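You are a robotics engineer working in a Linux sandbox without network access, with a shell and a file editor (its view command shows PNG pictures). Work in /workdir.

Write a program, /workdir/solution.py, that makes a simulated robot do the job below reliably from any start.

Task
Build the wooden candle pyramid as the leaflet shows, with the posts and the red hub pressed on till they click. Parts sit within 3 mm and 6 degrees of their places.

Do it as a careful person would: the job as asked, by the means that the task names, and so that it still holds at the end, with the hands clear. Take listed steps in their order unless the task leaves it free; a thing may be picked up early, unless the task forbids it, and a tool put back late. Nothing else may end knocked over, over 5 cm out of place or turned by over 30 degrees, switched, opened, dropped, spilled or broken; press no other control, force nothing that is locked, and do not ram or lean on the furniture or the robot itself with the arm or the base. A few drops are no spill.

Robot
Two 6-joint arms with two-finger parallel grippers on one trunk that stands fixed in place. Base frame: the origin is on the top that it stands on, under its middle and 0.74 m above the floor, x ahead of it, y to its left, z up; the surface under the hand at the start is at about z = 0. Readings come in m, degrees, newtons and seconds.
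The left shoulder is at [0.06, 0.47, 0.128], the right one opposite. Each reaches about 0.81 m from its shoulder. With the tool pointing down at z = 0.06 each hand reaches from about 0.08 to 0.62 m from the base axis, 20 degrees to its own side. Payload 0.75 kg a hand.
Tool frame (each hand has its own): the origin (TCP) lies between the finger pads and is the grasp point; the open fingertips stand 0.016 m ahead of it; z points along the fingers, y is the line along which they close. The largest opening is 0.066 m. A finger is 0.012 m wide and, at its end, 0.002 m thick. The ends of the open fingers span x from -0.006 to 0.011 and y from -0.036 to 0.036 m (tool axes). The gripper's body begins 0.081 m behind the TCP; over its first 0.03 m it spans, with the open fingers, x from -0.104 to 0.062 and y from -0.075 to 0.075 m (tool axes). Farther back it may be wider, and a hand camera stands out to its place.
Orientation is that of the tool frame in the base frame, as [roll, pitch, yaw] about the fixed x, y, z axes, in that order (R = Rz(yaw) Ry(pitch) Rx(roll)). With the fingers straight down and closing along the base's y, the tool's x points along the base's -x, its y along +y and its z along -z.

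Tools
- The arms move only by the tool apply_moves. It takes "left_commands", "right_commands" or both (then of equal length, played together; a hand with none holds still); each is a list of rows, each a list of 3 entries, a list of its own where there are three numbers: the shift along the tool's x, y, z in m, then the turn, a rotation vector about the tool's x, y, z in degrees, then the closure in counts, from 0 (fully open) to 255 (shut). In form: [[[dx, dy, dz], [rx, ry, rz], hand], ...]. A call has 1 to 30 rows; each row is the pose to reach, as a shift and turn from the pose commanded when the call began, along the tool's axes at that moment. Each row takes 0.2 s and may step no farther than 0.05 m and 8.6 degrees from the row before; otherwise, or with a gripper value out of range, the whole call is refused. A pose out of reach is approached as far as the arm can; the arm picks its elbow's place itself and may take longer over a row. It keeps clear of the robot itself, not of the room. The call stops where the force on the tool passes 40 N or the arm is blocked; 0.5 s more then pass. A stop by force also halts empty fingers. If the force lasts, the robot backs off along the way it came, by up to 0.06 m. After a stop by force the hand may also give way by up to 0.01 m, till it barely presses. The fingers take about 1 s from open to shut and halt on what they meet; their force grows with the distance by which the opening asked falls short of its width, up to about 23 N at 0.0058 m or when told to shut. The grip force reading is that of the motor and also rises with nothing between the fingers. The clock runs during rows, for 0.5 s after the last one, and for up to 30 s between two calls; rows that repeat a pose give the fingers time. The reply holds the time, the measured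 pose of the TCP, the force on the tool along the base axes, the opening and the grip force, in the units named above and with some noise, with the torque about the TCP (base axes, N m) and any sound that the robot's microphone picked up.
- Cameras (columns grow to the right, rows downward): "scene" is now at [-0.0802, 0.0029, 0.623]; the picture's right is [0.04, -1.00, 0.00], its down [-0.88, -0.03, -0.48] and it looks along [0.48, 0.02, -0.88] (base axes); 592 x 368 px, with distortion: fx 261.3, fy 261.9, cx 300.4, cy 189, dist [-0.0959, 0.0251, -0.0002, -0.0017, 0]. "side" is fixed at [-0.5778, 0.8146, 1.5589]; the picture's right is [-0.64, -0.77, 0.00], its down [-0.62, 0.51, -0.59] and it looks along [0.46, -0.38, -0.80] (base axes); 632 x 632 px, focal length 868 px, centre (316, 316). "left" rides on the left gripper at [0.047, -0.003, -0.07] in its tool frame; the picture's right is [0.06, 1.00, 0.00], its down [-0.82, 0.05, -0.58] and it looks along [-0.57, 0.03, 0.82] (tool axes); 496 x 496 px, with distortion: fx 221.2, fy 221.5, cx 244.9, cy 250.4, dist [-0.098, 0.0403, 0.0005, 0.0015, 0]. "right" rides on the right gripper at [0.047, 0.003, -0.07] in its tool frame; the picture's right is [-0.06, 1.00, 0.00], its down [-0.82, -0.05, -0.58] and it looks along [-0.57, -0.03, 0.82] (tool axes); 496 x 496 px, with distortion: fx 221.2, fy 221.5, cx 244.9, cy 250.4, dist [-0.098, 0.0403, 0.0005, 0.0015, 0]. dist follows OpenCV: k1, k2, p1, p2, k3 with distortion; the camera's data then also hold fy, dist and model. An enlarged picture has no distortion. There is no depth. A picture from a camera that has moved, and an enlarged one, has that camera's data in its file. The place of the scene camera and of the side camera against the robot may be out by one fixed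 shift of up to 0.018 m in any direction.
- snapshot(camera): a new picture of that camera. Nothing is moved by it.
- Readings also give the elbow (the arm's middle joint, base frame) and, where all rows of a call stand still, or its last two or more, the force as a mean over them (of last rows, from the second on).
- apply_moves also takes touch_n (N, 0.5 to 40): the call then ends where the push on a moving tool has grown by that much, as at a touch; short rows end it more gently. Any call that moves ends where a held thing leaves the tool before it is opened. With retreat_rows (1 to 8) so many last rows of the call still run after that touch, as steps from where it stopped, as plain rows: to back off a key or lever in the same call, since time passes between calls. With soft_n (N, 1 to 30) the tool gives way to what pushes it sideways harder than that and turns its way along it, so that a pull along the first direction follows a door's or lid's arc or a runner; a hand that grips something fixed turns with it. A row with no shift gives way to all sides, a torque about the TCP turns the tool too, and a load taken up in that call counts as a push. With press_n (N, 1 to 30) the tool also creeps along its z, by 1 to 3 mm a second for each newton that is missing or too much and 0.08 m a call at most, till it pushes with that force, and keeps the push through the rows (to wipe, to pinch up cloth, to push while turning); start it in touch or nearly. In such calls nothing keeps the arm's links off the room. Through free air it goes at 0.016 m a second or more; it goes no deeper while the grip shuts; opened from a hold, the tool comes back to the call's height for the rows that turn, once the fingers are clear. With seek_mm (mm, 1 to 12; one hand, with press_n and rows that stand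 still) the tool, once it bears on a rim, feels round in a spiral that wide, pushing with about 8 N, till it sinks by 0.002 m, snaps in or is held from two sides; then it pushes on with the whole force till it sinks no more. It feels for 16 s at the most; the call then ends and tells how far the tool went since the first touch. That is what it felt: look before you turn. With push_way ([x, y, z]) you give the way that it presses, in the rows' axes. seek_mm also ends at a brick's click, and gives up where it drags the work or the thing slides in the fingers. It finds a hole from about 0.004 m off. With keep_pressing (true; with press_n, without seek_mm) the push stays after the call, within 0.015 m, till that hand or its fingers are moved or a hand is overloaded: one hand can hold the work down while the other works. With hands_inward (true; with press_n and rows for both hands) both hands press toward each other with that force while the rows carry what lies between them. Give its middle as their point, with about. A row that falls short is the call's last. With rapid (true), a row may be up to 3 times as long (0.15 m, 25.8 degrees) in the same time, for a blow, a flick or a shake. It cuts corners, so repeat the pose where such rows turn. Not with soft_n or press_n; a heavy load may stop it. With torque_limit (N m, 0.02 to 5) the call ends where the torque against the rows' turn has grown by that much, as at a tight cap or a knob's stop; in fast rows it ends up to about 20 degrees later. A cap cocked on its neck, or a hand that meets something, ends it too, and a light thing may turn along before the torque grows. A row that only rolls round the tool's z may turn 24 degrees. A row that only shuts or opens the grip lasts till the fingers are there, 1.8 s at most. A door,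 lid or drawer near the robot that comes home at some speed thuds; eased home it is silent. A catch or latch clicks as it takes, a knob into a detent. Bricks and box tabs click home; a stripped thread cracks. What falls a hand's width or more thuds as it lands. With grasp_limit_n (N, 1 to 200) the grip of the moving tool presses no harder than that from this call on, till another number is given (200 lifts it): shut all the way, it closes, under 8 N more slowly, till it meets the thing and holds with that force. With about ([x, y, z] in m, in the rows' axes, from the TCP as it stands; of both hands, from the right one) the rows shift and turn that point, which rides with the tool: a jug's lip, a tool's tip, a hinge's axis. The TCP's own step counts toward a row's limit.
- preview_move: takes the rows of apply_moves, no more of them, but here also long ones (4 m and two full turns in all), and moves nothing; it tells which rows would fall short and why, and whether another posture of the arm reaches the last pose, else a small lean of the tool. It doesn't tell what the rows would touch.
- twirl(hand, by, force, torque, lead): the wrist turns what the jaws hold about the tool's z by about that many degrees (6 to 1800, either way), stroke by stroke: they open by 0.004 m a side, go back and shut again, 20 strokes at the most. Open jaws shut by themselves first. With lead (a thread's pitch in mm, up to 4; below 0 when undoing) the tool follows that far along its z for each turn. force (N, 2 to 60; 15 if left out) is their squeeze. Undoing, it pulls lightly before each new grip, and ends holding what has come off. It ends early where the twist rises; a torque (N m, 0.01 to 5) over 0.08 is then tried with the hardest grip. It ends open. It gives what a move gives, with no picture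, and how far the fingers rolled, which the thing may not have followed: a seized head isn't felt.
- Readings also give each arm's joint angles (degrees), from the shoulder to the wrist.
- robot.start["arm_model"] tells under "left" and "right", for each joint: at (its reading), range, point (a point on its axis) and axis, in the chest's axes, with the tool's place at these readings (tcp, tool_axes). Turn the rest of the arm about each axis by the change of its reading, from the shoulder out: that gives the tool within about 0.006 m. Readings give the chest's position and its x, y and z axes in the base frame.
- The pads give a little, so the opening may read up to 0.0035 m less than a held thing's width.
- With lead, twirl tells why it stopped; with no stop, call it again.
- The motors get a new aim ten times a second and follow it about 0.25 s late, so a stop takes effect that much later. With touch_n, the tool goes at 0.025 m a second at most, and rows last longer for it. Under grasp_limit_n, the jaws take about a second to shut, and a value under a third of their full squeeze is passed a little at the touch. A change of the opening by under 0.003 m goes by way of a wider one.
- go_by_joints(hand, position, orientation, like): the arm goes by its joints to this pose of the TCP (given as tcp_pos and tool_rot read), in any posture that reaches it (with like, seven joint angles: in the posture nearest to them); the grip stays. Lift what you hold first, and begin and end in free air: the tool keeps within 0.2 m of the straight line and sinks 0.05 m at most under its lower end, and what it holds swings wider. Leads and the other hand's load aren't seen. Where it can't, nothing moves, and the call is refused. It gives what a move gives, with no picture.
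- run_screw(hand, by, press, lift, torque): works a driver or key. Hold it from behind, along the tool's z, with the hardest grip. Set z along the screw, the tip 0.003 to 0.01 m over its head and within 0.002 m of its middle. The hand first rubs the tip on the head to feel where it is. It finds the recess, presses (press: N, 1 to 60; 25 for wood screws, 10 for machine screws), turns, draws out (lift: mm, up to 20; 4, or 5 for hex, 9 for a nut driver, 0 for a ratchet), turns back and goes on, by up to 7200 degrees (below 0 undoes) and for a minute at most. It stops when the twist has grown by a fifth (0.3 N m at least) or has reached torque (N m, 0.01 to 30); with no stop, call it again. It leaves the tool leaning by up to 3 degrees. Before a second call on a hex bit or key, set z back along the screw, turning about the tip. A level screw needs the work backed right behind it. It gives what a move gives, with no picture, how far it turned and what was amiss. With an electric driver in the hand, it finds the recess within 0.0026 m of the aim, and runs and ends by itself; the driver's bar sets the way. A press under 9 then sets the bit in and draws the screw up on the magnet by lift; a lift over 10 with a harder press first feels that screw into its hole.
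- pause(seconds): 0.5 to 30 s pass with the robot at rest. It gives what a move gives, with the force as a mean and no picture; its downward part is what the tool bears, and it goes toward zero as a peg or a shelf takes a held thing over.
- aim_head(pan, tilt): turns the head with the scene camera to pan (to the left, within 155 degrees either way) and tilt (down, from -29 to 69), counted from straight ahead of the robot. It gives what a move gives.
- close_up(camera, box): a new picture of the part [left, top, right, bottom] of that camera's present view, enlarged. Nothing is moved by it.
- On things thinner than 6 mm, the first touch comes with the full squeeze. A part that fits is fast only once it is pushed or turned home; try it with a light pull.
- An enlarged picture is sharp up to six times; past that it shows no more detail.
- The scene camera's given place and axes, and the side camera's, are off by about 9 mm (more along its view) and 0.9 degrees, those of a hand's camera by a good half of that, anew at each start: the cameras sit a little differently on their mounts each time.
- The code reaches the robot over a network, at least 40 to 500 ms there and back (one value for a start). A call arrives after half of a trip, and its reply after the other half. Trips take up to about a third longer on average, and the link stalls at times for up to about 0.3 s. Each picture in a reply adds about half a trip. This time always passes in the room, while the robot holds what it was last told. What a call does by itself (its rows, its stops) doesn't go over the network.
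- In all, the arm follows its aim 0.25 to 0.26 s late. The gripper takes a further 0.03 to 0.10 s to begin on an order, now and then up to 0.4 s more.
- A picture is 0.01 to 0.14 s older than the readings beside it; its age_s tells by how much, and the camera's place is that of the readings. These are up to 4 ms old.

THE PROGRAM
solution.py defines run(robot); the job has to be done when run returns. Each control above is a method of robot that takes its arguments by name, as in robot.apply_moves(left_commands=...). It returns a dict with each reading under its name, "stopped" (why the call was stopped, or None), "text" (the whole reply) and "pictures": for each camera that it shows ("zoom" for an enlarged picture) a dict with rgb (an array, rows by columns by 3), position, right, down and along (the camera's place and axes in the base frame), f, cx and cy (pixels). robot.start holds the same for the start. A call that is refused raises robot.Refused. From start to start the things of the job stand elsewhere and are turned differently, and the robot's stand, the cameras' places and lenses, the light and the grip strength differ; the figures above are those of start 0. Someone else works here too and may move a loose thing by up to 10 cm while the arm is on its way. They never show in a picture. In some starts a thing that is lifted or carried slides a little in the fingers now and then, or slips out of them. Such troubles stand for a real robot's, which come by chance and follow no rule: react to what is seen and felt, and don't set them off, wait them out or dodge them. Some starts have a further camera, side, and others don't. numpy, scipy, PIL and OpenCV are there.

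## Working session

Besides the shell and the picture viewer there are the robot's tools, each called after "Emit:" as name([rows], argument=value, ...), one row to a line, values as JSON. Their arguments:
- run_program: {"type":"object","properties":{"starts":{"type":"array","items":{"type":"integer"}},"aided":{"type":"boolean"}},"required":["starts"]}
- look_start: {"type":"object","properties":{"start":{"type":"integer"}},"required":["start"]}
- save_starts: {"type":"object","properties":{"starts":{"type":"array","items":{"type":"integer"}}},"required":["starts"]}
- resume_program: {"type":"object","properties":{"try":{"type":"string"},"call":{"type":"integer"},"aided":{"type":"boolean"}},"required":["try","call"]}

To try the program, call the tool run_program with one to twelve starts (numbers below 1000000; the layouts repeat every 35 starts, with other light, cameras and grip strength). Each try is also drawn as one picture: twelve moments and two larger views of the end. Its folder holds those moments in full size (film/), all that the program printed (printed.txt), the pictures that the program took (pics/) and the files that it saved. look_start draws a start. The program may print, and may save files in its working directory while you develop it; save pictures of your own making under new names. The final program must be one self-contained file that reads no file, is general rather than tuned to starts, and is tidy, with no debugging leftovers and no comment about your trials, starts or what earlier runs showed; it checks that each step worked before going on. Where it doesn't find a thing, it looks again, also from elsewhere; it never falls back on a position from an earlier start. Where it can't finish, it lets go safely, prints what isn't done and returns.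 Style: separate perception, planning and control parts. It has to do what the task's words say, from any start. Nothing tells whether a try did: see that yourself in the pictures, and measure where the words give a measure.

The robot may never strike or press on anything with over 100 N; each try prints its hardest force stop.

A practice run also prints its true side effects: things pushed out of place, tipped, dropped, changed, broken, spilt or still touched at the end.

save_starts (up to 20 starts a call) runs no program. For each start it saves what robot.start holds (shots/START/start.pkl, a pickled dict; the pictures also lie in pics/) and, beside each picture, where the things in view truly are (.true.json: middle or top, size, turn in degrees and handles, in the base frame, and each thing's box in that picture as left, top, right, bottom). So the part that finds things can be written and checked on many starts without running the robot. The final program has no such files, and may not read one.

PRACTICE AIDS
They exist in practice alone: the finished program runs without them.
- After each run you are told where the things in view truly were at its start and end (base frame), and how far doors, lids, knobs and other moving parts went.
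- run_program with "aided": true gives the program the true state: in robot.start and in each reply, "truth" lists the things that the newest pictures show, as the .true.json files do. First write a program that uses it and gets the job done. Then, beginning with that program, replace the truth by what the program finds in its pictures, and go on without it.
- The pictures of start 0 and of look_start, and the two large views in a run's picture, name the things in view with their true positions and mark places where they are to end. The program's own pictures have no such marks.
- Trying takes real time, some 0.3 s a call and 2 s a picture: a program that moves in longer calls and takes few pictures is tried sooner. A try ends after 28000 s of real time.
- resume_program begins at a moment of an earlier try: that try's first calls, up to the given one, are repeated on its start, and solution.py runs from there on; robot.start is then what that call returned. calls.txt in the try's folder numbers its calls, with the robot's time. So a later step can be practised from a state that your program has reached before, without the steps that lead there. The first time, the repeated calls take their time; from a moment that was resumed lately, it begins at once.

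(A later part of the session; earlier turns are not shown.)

```bash
cd /workdir; cat src/f_belief.py src/m_control.py
```

```text
# ======================================================================================
# Perception: one joint belief about where the hands, the cameras and the things are
# ======================================================================================

class Body:
    """Anything with a pose. Its uncertain frame follows a known link from its parent."""

    def __init__(self, belief, kind=None):
        self.belief, self.kind = belief, kind
        self.parent, self.link, self.frame, self.slack = None, np.eye(4), np.eye(4), None
        self.slot = belief.enrol(self)

    def world(self):
        local = self.link @ self.frame
        return local if self.parent is None else self.parent.world() @ local

    def slopes(self):
        """The step, in its own axes, that each unknown of the belief gives this body."""
        result = np.zeros((6, len(self.belief.spread)))
        if self.parent is not None:
            result = adjoint(inverse(self.link @ self.frame)) @ self.parent.slopes()
        result[:, self.slot] += np.eye(6)
        return result

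    def correct(self, step):
        self.frame = nudge(self.frame, step)

    def put(self, parent, frame, doubt, about=None):
        """Forgets what was known and sets the body anew."""
        self.parent, self.frame = parent, frame
        self.belief.spread[self.slot, :] = self.belief.spread[:, self.slot] = 0
        self.loosen(doubt, about)
        return self

    def change(self, by):
        """Moves the body by a known shift and turn in its own axes."""
        steps, spread = adjoint(inverse(by)), self.belief.spread
        self.frame = self.frame @ by
        spread[self.slot, :] = steps @ spread[self.slot, :]
        spread[:, self.slot] = spread[:, self.slot] @ steps.T

    def loosen(self, doubt, about=None):
        """Adds doubt: shifts and turns in the frame `about`, by default the parent's axes at the body."""
        about = shift(*self.frame[:3, 3]) if about is None else about
        steps = adjoint(inverse(self.frame) @ about) * doubt
        self.belief.spread[self.slot, self.slot] += steps @ steps.T

    def fade(self, keep, doubt):
        """Lets a passing error die away and a new one of the same size take its place."""
        self.frame = nudge(np.eye(4), keep * difference(np.eye(4), self.frame))
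        self.belief.spread[self.slot, :] *= keep
        self.belief.spread[:, self.slot] *= keep
        self.belief.spread[self.slot, self.slot] += (1 - keep ** 2) * np.diag(np.square(doubt))


class Linkage(Body):
    """An arm's end. Its unknowns are the offsets of the joints from their readings."""

    def __init__(self, belief, kinematics):
        super().__init__(belief)
        self.kinematics, self.joints, self.offsets = kinematics, np.zeros(6), np.zeros(6)
        belief.spread[self.slot, self.slot] = np.diag(np.square([0.8, 0.6, 0.8, 2.5, 1.5, 2.5]))

    def world(self):
        return self.kinematics.forward(self.joints + self.offsets)

    def slopes(self):
        result = np.zeros((6, len(self.belief.spread)))
        result[:, self.slot] = self.kinematics.jacobian(self.joints + self.offsets)
        return result

    def correct(self, step):
        self.offsets = self.offsets + step


class Belief:
    """A Kalman filter with six unknowns for each body."""

    MODEL_ERROR = np.diag(np.square([0.12, 0.12, 0.12, 0.12, 0.12, 0.12]))

    def __init__(self):
        self.bodies, self.spread = [], np.zeros((0, 0))

    def enrol(self, body):
        self.bodies.append(body)
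        self.spread = np.pad(self.spread, (0, 6))
        return slice(len(self.spread) - 6, len(self.spread))

    def between(self, viewer, body):
        """The body's frame in the viewer's, its covariance, and its slopes."""
        frame = inverse(viewer.world()) @ body.world()
        slopes = body.slopes() - adjoint(inverse(frame)) @ viewer.slopes()
        return frame, slopes @ self.spread @ slopes.T, slopes

    def learn(self, viewer, body, seen, information, pull=np.zeros(6)):
        """Takes in a measurement: the body's frame as seen, and how firmly each step of it is held."""
        frame, spread, slopes = self.between(viewer, body)
        temper = np.linalg.inv(np.eye(6) + information @ self.MODEL_ERROR)
        information = temper @ information
        pull = temper @ pull + information @ difference(frame, seen)
        gain = self.spread @ slopes.T @ np.linalg.inv(np.eye(6) + information @ spread)
        for other, step in zip(self.bodies, (gain @ pull).reshape(-1, 6)):
            other.correct(step)
        self.spread = self.spread - gain @ information @ slopes @ self.spread
        self.spread = (self.spread + self.spread.T) / 2


class Seat:
    """A place in the pyramid for one part."""

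    def __init__(self, kind, parent, frame):
        self.kind, self.parent, self.frame = kind, parent, frame
        self.part, self.clicked = None, False

    def world(self):
        return self.parent.world() @ self.frame

    def nearest(self, frame):
        """Of the frames in which a part fills this seat, the one nearest to the given frame."""
        yaw = yaw_of(inverse(self.world()) @ frame)
        return self.world() @ spin(yaw - wrap(yaw, self.kind.period) if self.kind.period >= 180 else yaw)

    def takes(self, frame):
        """Whether a part at this frame sits in it."""
        step = difference(self.nearest(frame), frame)
        return norm(step[:3]) < 3 and norm(step[3:]) < 9

    def holds(self, part):
        """Whether this part is home in it."""
        return part.kind is self.kind and self.takes(part.world()) and (self.clicked or self.kind not in (POST, HUB))


class Scene:
    """The kit, those of its things whose places are known, and what stands round them."""

    def __init__(self, rig):
        self.hands = rig.hands
        self.kit = [Body(rig.belief, kind) for kind in KINDS for _ in range(kind.count)]
        self.seats = [Seat(kind, self.one(parent), frame) for kind, parent, frames in STEPS for frame in frames]
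        self.found, self.room, self.table = set(), [], None

    def known(self, thing):
        return thing in self.found and (thing.parent not in self.kit or self.known(thing.parent))

    @property
    def things(self):
        return [thing for thing in self.kit if self.known(thing)]

    def all(self, kind):
        return [thing for thing in self.things if thing.kind is kind]

    def one(self, kind):
        return next(thing for thing in self.kit if thing.kind is kind)

    def lost(self):
        return [thing for thing in self.kit if thing not in self.found]

    def loose(self, kind=None):
        return [thing for thing in self.things if thing.parent is None and kind in (None, thing.kind)]

    def free(self, kind=None):
        return [seat for seat in self.seats if seat.part is None and kind in (None, seat.kind)]

    def rides(self, thing):
        """Whether it goes round with the rotor."""
        return thing.kind in RIDERS and thing.parent in self.kit

    def family(self, body):
        """The thing and all that is fitted to it."""
        return [body] + [member for thing in self.things if thing.parent is body for member in self.family(thing)]

    def pyramid(self):
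        return [member for base in self.all(BASE) for member in self.family(base)]

    def seat_of(self, part):
        """The free seat in which the part is home, if any."""
        return next((seat for seat in self.free(part.kind) if seat.parent in self.pyramid() and seat.holds(part)), None)

    def settle(self, part, doubt):
        """Notes where a part has come to rest: home in a seat, or loose."""
        frame = part.world()
        for seat in self.seats:
            seat.part = None if seat.part is part else seat.part
        seat = self.seat_of(part)
        if seat:
            seat.part = part.put(seat.parent, inverse(seat.parent.world()) @ frame, doubt)
        elif part.parent is not None:
            part.put(None, frame, doubt)
        part.slack = ((3, 3, 4, 5, 5, 8) if seat else (6, 6, 3, 7, 7, 10), None)
        return seat

    def forget(self, thing):
        self.found.discard(thing)
        for seat in self.seats:
            seat.part = None if seat.part is thing else seat.part

    def shapes(self, *without):
        """The solids and frames of all but these things and hands."""
        shapes = [(thing.kind.solid, thing.world()) for thing in self.things if thing not in without]
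        arms = [shape for hand in self.hands.values() if hand not in without for shape in hand.shapes()]
        return shapes + arms + [(STAND, np.eye(4))] + self.room

    def clearance(self, kind, frame, *without):
        """How far a thing put there would be from all else; below 0 it would overlap."""
        points = carry(frame, kind.cloud[::len(kind.cloud) // 200 + 1])
        return min(solid.distance(carry(inverse(other), points)).min() for solid, other in self.shapes(*without))


# ======================================================================================
# Control: the link to the robot, and the hands
# ======================================================================================

class Setback(Exception):
    """A step did not go as planned."""


class Rig:
    """Every call goes through here, so that the belief follows the readings."""

    def __init__(self, robot):
        self.robot, self.belief, self.reading, self.clicks = robot, Belief(), robot.start, 0
        self.hands = {name: Hand(self, name) for name in SIDES}
        picture = robot.start['pictures']['scene']
        mast = Body(self.belief).put(None, np.eye(4), (8, 8, 8, 0.1, 0.1, 0.1))
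        self.head = Camera(self.belief, 'scene', picture).put(mast, np.eye(4), (6, 6, 9, 1, 1, 1))
        self.head.link = camera_frame(picture)

    def call(self, name, **arguments):
        try:
            reply = getattr(self.robot, name)(**arguments)
        except self.robot.Refused as refusal:
            raise Setback(f'{name} was refused: {refusal}') from refusal
        self.clicks += any(sound in reply['text'] for sound in ('heard: snap', 'heard: click'))
        if 'left_tcp_pos' in reply:
            self.reading = reply
            for hand in self.hands.values():
                hand.follow(hand.read_pose())
        return reply


class Hand(Body):
    """One gripper. Poses given to it are true ones; it allows for offsets, sag and friction."""

    FULL_GAP = 66
    WANDER = (0.5, 0.5, 0.5, 0.2, 0.2, 0.2)
    RUN_UP = np.array([0, 0.8, 0.8, 0, 0, 0])

    def __init__(self, rig, name):
        super().__init__(rig.belief)
        self.rig, self.name, self.kinematics = rig, name, Kinematics(SIDES[name])
        self.parking = np.array([-8.0 * SIDES[name], -8, 72, 0, 100, 0])
        self.arm = Linkage(rig.belief, self.kinematics)
        self.put(self.arm, np.eye(4), self.WANDER)
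        self.link = shift(0.9, 0.2, 0.9)
        self.follow(self.read_pose())
        picture = rig.reading['pictures'][name]
        self.camera = Camera(rig.belief, name, picture).put(self, np.eye(4), (5, 5, 5, 0.5, 0.5, 0.5))
        self.camera.link = inverse(self.read_pose()) @ camera_frame(picture)
        self.drag, self.learnt = np.zeros(6), np.zeros((2, 6))
        self.order, self.adrift, self.closure, self.load = self.read_pose(), True, 0, None

    def read(self, what):
        return np.array(self.rig.reading[f'{self.name}_{what}'], float)

    def read_pose(self):
        return pose(Rotation.from_euler('xyz', self.read('tool_rot'), degrees=True).as_matrix(), 1000 * self.read('tcp_pos'))

    @property
    def gap(self):
        return round(1000 * float(self.read('finger_gap')), 1)

    @property
    def opening(self):
        """The gap that was last asked for."""
        return self.FULL_GAP * (1 - self.closure / 255)

    def follow(self, read_pose):
        joints = self.kinematics.solve(read_pose, False)
        self.fade(np.exp(-max(np.abs(joints - self.arm.joints).max() - 0.2, 0) / 25), self.WANDER)
        self.arm.joints = joints

    def joints(self):
        """The posture in which an ideal arm would hold the tool where this one does."""
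        return self.kinematics.solve(self.world(), False)

    def shapes(self):
        tool = self.world()
        frames = self.kinematics.frames(self.arm.joints + self.arm.offsets)
        return [(make_fingers(round(2 * self.gap) / 2), tool), (PALM, tool), *zip(LINKS, frames)]

    def take_over(self):
        """If the commanded pose is only roughly known, sets it anew where the hand is. Only in free air."""
        if self.adrift:
            order = self.kinematics.forward(self.arm.joints - self.lag(self.arm.joints))
            with contextlib.suppress(Setback):
                self.rig.call('go_by_joints', hand=self.name, position=list(order[:3, 3] / 1000),
                              orientation=list(Rotation.from_matrix(order[:3, :3]).as_euler('xyz', degrees=True)),
                              like=list(self.read('joint angles')))
                self.order, self.adrift = order, False

    def send(self, orders):
        """Plays commanded poses, as the motors read them."""
        for first in range(0, len(orders), 30):
            steps = [difference(self.order, order) for order in orders[first:first + 30]]
            rows = [[list(step[:3] / 1000), list(step[3:]), self.closure] for step in steps]
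            reply = self.rig.call('apply_moves', **{f'{self.name}_commands': rows})
            self.order = orders[first + len(rows) - 1]
            trouble = reply['stopped'] or next((key for key in reply if 'out of reach' in key), None)
            if trouble:
                self.order, self.adrift = self.read_pose(), True
                raise Setback(trouble)

    def lag(self, joints):
        """How far from its aim each joint rests, through sag and the friction of its last motion."""
        lever = norm((carry(self.kinematics.forward(joints), -110 * Z) - self.kinematics.shoulder)[:2]) / 1000
        sag, friction = np.array([(0, 2.2 * lever, 0.47, 0, 0.1, 0), (0.12, 0.2 + 1.25 * lever, 0.52, 0.16, 0.16, 0.17)])
        return sag - friction * self.drag + (self.learnt * (1 + np.outer((1, -1), self.drag)) / 2).sum(0)

    def motor_joints(self, tool):
        """What the joints read when the true tool is at this pose."""
        return self.kinematics.solve(tool @ inverse(self.link @ self.frame), False) - self.arm.offsets

    def lead(self, postures):
        """The aims that bring the joints through these readings."""
        aims = []
        for last, joints in zip([self.arm.joints] + postures, postures):
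            self.drag = np.clip(self.drag + (joints - last) / 0.12, -1, 1)
            aims.append(joints - self.lag(joints))
        return aims

    def play(self, aims):
        orders = [self.order]
        for aim in aims:
            step = difference(orders[-1], self.kinematics.forward(aim))
            count = int(max(norm(step[:3]) / 48, norm(step[3:]) / 8.3)) + 1
            orders += [nudge(orders[-1], step * (k + 1) / count) for k in range(count)]
        self.send(orders[1:])

    def move(self, postures, rate=0.3, keep=False):
        """Goes through these postures in free air, and learns from where it comes to rest.

        The joints marked in keep return to the aims that they have, so that friction holds them."""
        aim, drag = self.kinematics.solve(self.order, False), self.drag
        aims = [np.where(keep, aim + joints - postures[-1], new) for joints, new in zip(postures, self.lead(postures))]
        self.drag = np.where(keep, drag, self.drag)
        self.play(aims + aims[-1:])
        miss = np.where(keep | self.adrift, 0, np.clip(self.arm.joints - postures[-1], -1, 1))
        self.learnt = self.learnt + rate * miss * (np.outer((1, -1), self.drag) > 0.5)

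    def approach(self, tool, way, keep=False):
        """Comes to the pose along this way, with a run-up that takes up the big joints' friction."""
        goal = self.motor_joints(tool)
        change = goal - self.motor_joints(moved(tool, -way))
        start = goal - np.where(change < -0.3 * self.RUN_UP, -1, 1) * np.maximum(np.abs(change), self.RUN_UP)
        self.move([start, start, goal], 0.4, keep)

    def stroke(self, way, stride=5):
        """Shifts the command straight on, perhaps into contact; joints with no part in it stay put."""
        now = self.world()
        lead = self.kinematics.solve(self.order, False) - self.motor_joints(now)
        shares = np.linspace(0, 1, int(norm(way) / stride) + 2)[1:]
        aims = [lead + self.motor_joints(moved(now, way * share)) for share in shares]
        self.play(aims + aims[-1:])

    def line(self, tool, stride):
        start = self.world()
        step = difference(start, tool)
        count = int(max(norm(step[:3]), 4 * norm(step[3:])) / stride) + 1
        return [nudge(start, step * (k + 1) / count) for k in range(count)]

    def glide(self, tool, stride=12):
        self.move([self.motor_joints(step) for step in self.line(tool, stride)])

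    def travel(self, postures):
        """Follows a route, easing in and out of each leg."""
        self.take_over()
        tools, last = [], self.joints()
        for joints in postures:
            count = int(max(joint_travel(joints - last) / 30, np.abs(joints - last).max() / 6)) + 2
            shares = np.arange(1, count + 1) / count
            tools += [self.kinematics.forward(last + (joints - last) * share)
                      for share in shares - 0.06 * np.sin(2 * np.pi * shares)]
            last = joints
        self.move([self.motor_joints(tool) for tool in tools], 0.15)
        self.take_over()

    def set_gap(self, gap):
        closure = int(np.clip(round(255 * (1 - gap / self.FULL_GAP)), 0, 255))
        if closure != self.closure:
            self.closure = closure
            self.send([self.order] * (2 + int(abs(gap - self.gap) / 12)))

    def relax(self):
        """Takes the push off the tool."""
        self.play(self.lead([self.arm.joints]) * 2)
```

```bash
cd /workdir; cat src/n_skills.py src/o_job.py
```

```text
# ======================================================================================
# Control: the skills. Each checks its outcome and raises a Setback if it is not as planned.
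# ======================================================================================

class Worker:
    # Doubts about a part in the hand, as shifts and turns of the tool.
    GRASPED, CARRIED, SLID = (1.2, 1, 1.2, 2, 3, 2), (0.3, 0.1, 0.3, 0.2, 0.6, 0.2), (3, 1, 3, 3, 7, 3)
    LET_GO = (1.5, 1.5, 3, 3, 3, 3)
    SIDEWAYS_JOINTS = np.array([1, 0, 0, 1, 0, 1], bool)
    # Where to aim, along and across the arm, on each try at a seat. A wrist that gives way slides a part outward.
    ASIDES = ((-0.5, 0), (-1.5, 0), (0.5, 0), (-1.5, 1), (-1.5, -1), (-2.5, 0), (0.5, 1), (0.5, -1))

    def __init__(self, rig, scene, eyes, survey, planner):
        self.rig, self.scene, self.eyes, self.survey, self.planner = rig, scene, eyes, survey, planner

    # ---- Getting about

    def travel(self, hand, joints, margin=14):
        route = self.planner.roadway(hand).route(hand.joints(), joints, margin)
        if route is None:
            raise Setback(f'the {hand.name} arm has no free way')
        hand.travel(route)
        if hand.load:
            hand.load.loosen(self.CARRIED, np.eye(4))

    def go(self, hand, tool, margin=14):
        self.travel(hand, hand.kinematics.solve(tool, False), margin)

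    def park(self, *hands):
        for hand in hands:
            if np.abs(hand.joints() - hand.parking).max() > 8:
                self.travel(hand, hand.parking)

    def back_off(self, hand):
        """After a setback: finds out whether the load is still there, and draws back into free air."""
        if hand.load:
            hand.relax()
            if hand.gap < 3:
                self.scene.forget(hand.load)
                hand.load = None
            elif seat := self.scene.seat_of(hand.load):
                self.leave(hand, seat)
        if self.planner.roadway(hand).room(hand.joints()) < 8:
            hand.stroke(Z * (rim_height(hand.load.kind) + 25) if hand.load else -STAND_OFF * hand.world()[:3, 2], 8)

    # ---- Taking a part

    def reach_for(self, move):
        """Brings the open fingers round the part, looking at it twice on the way."""
        hand, part = move.hand, move.part
        planned = part.world() @ move.hold
        hand.set_gap(min(move.grip.gap, hand.opening))
        self.go(hand, planned @ shift(z=-STAND_OFF))
        hand.set_gap(move.grip.gap)
        if not self.eyes.look(hand.camera, part):
            self.scene.forget(part)
            self.survey.search(hand.camera, self.survey.overview(hand.camera))
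            raise Setback(f'the {part.kind.name} is not where it was')
        tool = part.world() @ move.hold
        if self.planner.space(hand, move.grip.gap, part, leeway=2).room_along(tool, -STAND_OFF * tool[:3, 2]) < 0:
            raise Setback(f'there is no room to take the {part.kind.name} this way')
        if norm(difference(planned, tool)) > 8:
            self.go(hand, tool @ shift(z=-STAND_OFF))
        hand.approach(tool @ shift(z=-18), 14 * tool[:3, 2])
        self.eyes.look(hand.camera, part)
        goal = (part.world() @ move.hold)[:3, 3]
        for _ in range(2):
            if norm(goal - hand.world()[:3, 3]) > 2.5:
                hand.stroke(goal - hand.world()[:3, 3])
        if norm(goal - hand.world()[:3, 3]) > 6:
            hand.stroke(-STAND_OFF * tool[:3, 2], 8)
            raise Setback(f'the fingers did not get round the {part.kind.name}')

    def pick(self, move):
        hand, part = move.hand, move.part
        self.reach_for(move)
        hand.set_gap(0)
        if hand.gap < 3:
            self.scene.forget(part)
            hand.set_gap(move.grip.gap)
            raise Setback(f'the fingers missed the {part.kind.name}')
        hand.load = part.put(hand, inverse(hand.world()) @ part.world(), self.GRASPED, np.eye(4))
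        part.slack = (self.SLID, np.eye(4))
        hand.glide(moved(hand.world(), Z * LIFT), 8)
        self.check_load(hand, self.eyes.frame(hand.camera, [part]), squarings(part.kind, move.hold))

    def check_load(self, hand, view, changes=(np.eye(4),)):
        part = hand.load
        if hand.gap < 3 or not any(self.eyes.measure(hand.camera, view, part, some) for some in (changes, slides(part.frame))):
            raise Setback(f'the {part.kind.name} is not in the hand as it should be')

    # ---- Fitting it

    def watch(self, hand, seat, turning=False):
        """Measures the load and what it is to go onto in one picture."""
        beside = [thing for thing in self.scene.pyramid() if seat.kind is CROSSBAR and thing.kind in (TURNTABLE, POST)]
        view = self.eyes.frame(hand.camera, [hand.load, seat.parent, *beside])
        self.check_load(hand, view)
        turning = turning and seat.kind in RIDERS
        if not (self.eyes.measure_turning if turning else self.eyes.measure)(hand.camera, view, seat.parent):
            raise Setback(f'the {seat.parent.kind.name} is not where it was')
        for thing in beside:
            self.eyes.measure(hand.camera, view, thing)

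    def miss(self, hand, seat, offset=0 * Z):
        """How the load lies against its seat: shifts and turns, along and across the arm and up."""
        part, axes = hand.load.world(), rot(Z * hand.arm.joints[0])
        goal = moved(seat.nearest(part), offset)
        return np.r_[(part[:3, 3] - goal[:3, 3]) @ axes, rotvec(part @ inverse(goal)) @ axes]

    def line_up(self, hand, seat, offset, run_up):
        """Approaches the place just over the seat again and again, till the load is in line."""
        aim, keep = HANDLING[seat.kind].aim, False
        for attempt in range(10):
            hand.approach(moved(seat.nearest(hand.load.world()), offset) @ inverse(hand.load.frame), -run_up * Z, keep)
            if attempt == 0:
                self.watch(hand, seat)
            along, across, up, roll, pitch, yaw = np.abs(self.miss(hand, seat, offset))
            sideways = across < aim and roll < 1.5 and yaw < (0.5 if seat.kind is CROSSBAR else 1.5)
            if sideways and along < 1.2 * aim and pitch < 1.5 and up < 3:
                break
            keep = self.SIDEWAYS_JOINTS & sideways

    def enter(self, hand, seat, rim, offset=0 * Z, run_up=14):
        """Lowers the load past the rim. Where it bears on the rim, it tries again a little to the side."""
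        for aside in self.ASIDES:
            self.line_up(hand, seat, offset + rot(Z * hand.arm.joints[0]) @ (*aside, rim + 4.5), run_up)
            hand.stroke(-Z * (self.miss(hand, seat)[2] - rim + 6))
            if self.miss(hand, seat)[2] < rim - 2.5:
                return
            hand.load.loosen(self.CARRIED, np.eye(4))
            if seat.kind in RIDERS:
                hand.relax()
                hand.stroke(Z * (run_up + 4))
                self.watch(hand, seat, True)
        raise Setback(f'the {seat.kind.name} would not go in')

    def press_home(self, hand, seat):
        clicks = self.rig.clicks
        try:
            hand.stroke(-Z * (self.miss(hand, seat)[2] + 2))
            for _ in range(10 if HANDLING[seat.kind].clicks else 3):
                if self.rig.clicks > clicks or not HANDLING[seat.kind].clicks and self.miss(hand, seat)[2] < 1:
                    break
                hand.stroke(-3 * Z)
        finally:
            seat.clicked = self.rig.clicks > clicks

    def fit(self, hand, seat, frame):
        kind, height = seat.kind, rim_height(seat.kind)
        planned = frame @ inverse(hand.load.frame)
        self.go(hand, moved(planned, Z * (height + 27)))
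        self.watch(hand, seat, True)
        if norm(difference(planned, seat.nearest(frame) @ inverse(hand.load.frame))) > 15:
            raise Setback(f'the {kind.name} or its seat has shifted')
        if kind is CROSSBAR:
            tip = carry(self.scene.one(TURNTABLE).world(), Z * SHAFT_TOP)
            self.enter(hand, seat, height, (tip - seat.world()[:3, 3]) * (1, 1, 0))
            hand.glide(moved(seat.nearest(frame), Z * 28) @ inverse(hand.load.frame), 6)
        self.enter(hand, seat, HANDLING[kind].rim, run_up=10 if kind is CROSSBAR else 14)
        self.press_home(hand, seat)
        if not seat.clicked:
            self.watch(hand, seat)
        if not seat.clicked and not seat.holds(hand.load):
            raise Setback(f'the {kind.name} did not go home')
        self.leave(hand, seat)

    def set_down(self, hand, frame):
        """Puts the load on the table. If it is let go leaning, it has to be found again."""
        part = hand.load
        self.go(hand, moved(frame, Z * LIFT) @ inverse(part.frame))
        self.eyes.look(hand.camera, part)
        hand.approach(moved(frame, Z * 10) @ inverse(part.frame), -14 * Z)
        hand.stroke(-Z * (part.kind.lowest(part.world()) + 2.5), 4)
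        if part.kind.leans(frame).min() < 3:
            return self.leave(hand)
        self.let_go(hand)
        self.scene.forget(part)
        return self.withdraw(hand)

    # ---- Letting go

    def let_go(self, hand, seat=None):
        part, gap = hand.load, self.planner.held_grip(hand, seat is not None).gap
        hand.relax()
        part.put(None, seat.nearest(part.world()) if seat else part.world(), self.LET_GO)
        self.scene.settle(part, self.LET_GO)
        hand.load = None
        hand.set_gap(gap)

    def withdraw(self, hand):
        hand.glide(hand.world() @ shift(z=-STAND_OFF), 10)

    def leave(self, hand, seat=None):
        """Opens the fingers, draws back and looks whether the part has stayed."""
        part = hand.load
        self.let_go(hand, seat)
        if part.kind is VANE and self.scene.rides(part):
            self.swing(hand, part)
        self.look_back(hand, part)

    def crank(self, move):
        self.reach_for(move)
        self.swing(move.hand, move.part)
        self.look_back(move.hand, move.part)

    def swing(self, hand, part):
        """With the open fingers round a part on the rotor, brings the next free seat round."""
        tools = self.planner.swing(hand, moved(hand.world(), Z), part.kind)[1]
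        if tools:
            before = hand.world()
            hand.move([hand.motor_joints(tool) for tool in tools], 0.15)
            self.scene.one(TURNTABLE).change(spin(rotvec(hand.world() @ inverse(before))[2]))

    def look_back(self, hand, part):
        self.withdraw(hand)
        if not self.eyes.look(hand.camera, part):
            self.scene.forget(part)
            raise Setback(f'the {part.kind.name} did not stay where it was put')
        self.scene.settle(part, (0.5, 0.5, 0.5, 1, 1, 1))


# ======================================================================================
# The job
# ======================================================================================

class Job:
    """Works through the leaflet, always from what is known now, and looks again after every setback."""

    MOST_MOVES, MOST_SETBACKS, MOST_STALLS, TILT = 160, 40, 3, 63

    def __init__(self, robot):
        self.rig = Rig(robot)
        self.scene = Scene(self.rig)
        self.eyes, self.planner = Eyes(self.rig, self.scene), Planner(self.scene)
        self.survey = Survey(self.rig, self.scene, self.eyes)
        self.worker = Worker(self.rig, self.scene, self.eyes, self.survey, self.planner)
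        self.hands = list(self.rig.hands.values())
        self.move, self.intent, self.sought = None, None, set()
        self.setbacks, self.fumbles, self.stalls, self.upset, self.done = 0, 0, 0, False, False

    # ---- Knowing where everything is

    def prepare(self):
        """Clears the view, finds everything, and brings the hands' cameras and the head's into agreement."""
        for hand in self.hands:
            hand.travel([hand.parking])
        self.rig.call('aim_head', pan=0, tilt=self.TILT)
        self.survey.map_table(self.survey.overview(self.rig.head))
        self.find_lost()
        base = self.scene.one(BASE)
        if not self.scene.known(base):
            raise Setback('the base is nowhere to be seen')
        for hand in self.hands:
            self.eyes.find_mount(hand)
            for turn in (45, 0, -45):
                tool = self.planner.outlook(hand, base.world()[:3, 3], turn)
                if tool is not None:
                    self.worker.go(hand, tool, 25)
                    self.eyes.look(hand.camera, base)
            self.worker.park(hand)
        self.survey.map_table(self.survey.overview(self.rig.head))

    def find_lost(self):
        """Looks with the head: straight ahead, and if need be to both sides."""
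        if not self.survey.sweep(self.rig.head, self.survey.overview(self.rig.head)):
            for pan in (35, -35):
                self.rig.call('aim_head', pan=pan, tilt=self.TILT)
                if self.survey.sweep(self.rig.head, self.survey.overview(self.rig.head)):
                    break
            self.rig.call('aim_head', pan=0, tilt=self.TILT)
        self.sought = set(self.scene.lost())

    def look_about(self, kind):
        """Looks with the hands, behind the pyramid and all over the table, till a part of this kind is found."""
        low, high = self.scene.table
        points = [base.world()[:3, 3] + X * 60 for base in self.scene.all(BASE)]
        points += list(low + (high - low) * grid((0.65, 0.3), (0.2, 0.5, 0.8), [0]))
        for hand in self.hands:
            for point in points:
                tool = None if self.scene.loose(kind) else self.planner.outlook(hand, point, 0)
                if tool is not None:
                    self.worker.go(hand, tool, 25)
                    self.survey.search(hand.camera, self.survey.overview(hand.camera))
            self.worker.park(hand)

    def take_stock(self, kind, thorough):
        """Checks that all is where it was, and looks for what is not."""
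        doubts = self.survey.doubts(kind) + (self.scene.loose(kind) if thorough else [])
        if doubts or thorough or set(self.scene.lost()) - self.sought:
            self.worker.park(*self.hands)
            self.survey.recheck(doubts)
            if self.scene.lost():
                self.find_lost()
        self.sought &= set(self.scene.lost())
        if not self.scene.all(BASE):
            self.stall('the base is nowhere to be seen')

    # ---- Building

    def kind_due(self):
        return (self.scene.free() or self.scene.seats[::-1])[0].kind

    def stall(self, reason):
        self.stalls += 1
        raise Setback(reason)

    def take_next(self):
        if not self.scene.free():
            self.worker.park(*self.hands)
        self.take_stock(self.kind_due(), self.stalls > 0)
        self.done, kind = not self.scene.free(), self.kind_due()
        if self.done:
            return
        if not self.scene.loose(kind):
            self.look_about(kind)
        self.planner.leeway = 1.5 * self.stalls
        self.move = move = self.planner.next_move(kind) or self.planner.cranking(kind)
        if move is None:
            self.stall(f'no {kind.name} can be brought to its place')
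        self.worker.park(*(hand for hand in self.hands if hand is not move.hand))
        self.fumbles, self.stalls, self.intent = 0, 0, (move.hand, move.part.world() @ move.hold)
        if move.part.parent is None:
            self.worker.pick(move)
        else:
            self.worker.crank(move)

    def put_load(self, hand):
        if self.fumbles == 2 or not self.scene.all(BASE):
            self.take_stock(hand.load.kind, True)
        fitting = hand.load.kind is self.kind_due() and not self.move.grip.spare and self.fumbles < 4
        place = self.planner.seat_for(hand) if fitting else None
        if place:
            self.intent = (hand, place[1] @ inverse(hand.load.frame))
            self.worker.fit(hand, *place)
        else:
            self.put_aside(hand)

    def put_aside(self, hand):
        spot = self.planner.spot_for(hand, None if self.fumbles else self.move.spot)
        if spot is None:
            self.stall(f'there is no place to put the {hand.load.kind.name}')
        self.intent = (hand, spot @ inverse(hand.load.frame))
        self.worker.set_down(hand, spot)

    def advance(self):
        loaded = [hand for hand in self.hands if hand.load]
        if loaded:
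            self.put_load(loaded[0])
        else:
            self.take_next()

    def retire(self):
        """Leaves both hands empty and clear."""
        for hand in self.hands:
            if hand.load:
                self.put_aside(hand)
        self.worker.park(*self.hands)

    def attempt(self, action):
        """Runs the action, after backing off from the last setback; tells whether it went as planned."""
        self.intent = None
        try:
            for hand in self.hands if self.upset else ():
                self.worker.back_off(hand)
            self.upset = False
            action()
        except Setback as setback:
            print(f'Setback: {setback}')
            self.setbacks, self.fumbles, self.upset = self.setbacks + 1, self.fumbles + 1, True
            if self.intent:
                self.planner.taboos[self.intent[0]].append(self.intent[1])
        return not self.upset

    def run(self):
        if any(self.attempt(self.prepare) for _ in range(3)):
            for _ in range(self.MOST_MOVES):
                if self.done or self.setbacks >= self.MOST_SETBACKS or self.stalls >= self.MOST_STALLS:
                    break
                self.attempt(self.advance)
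        clear = any(self.attempt(self.retire) for _ in range(5))
        missing = collections.Counter(seat.kind.name for seat in self.scene.free())
        undone = [f'fitting {count} x {name}' for name, count in missing.items()] + ['clearing the hands'] * (not clear)
        print('Not done: ' + ', '.join(undone) if undone else 'The pyramid is built.')


def run(robot):
    Job(robot).run()
```

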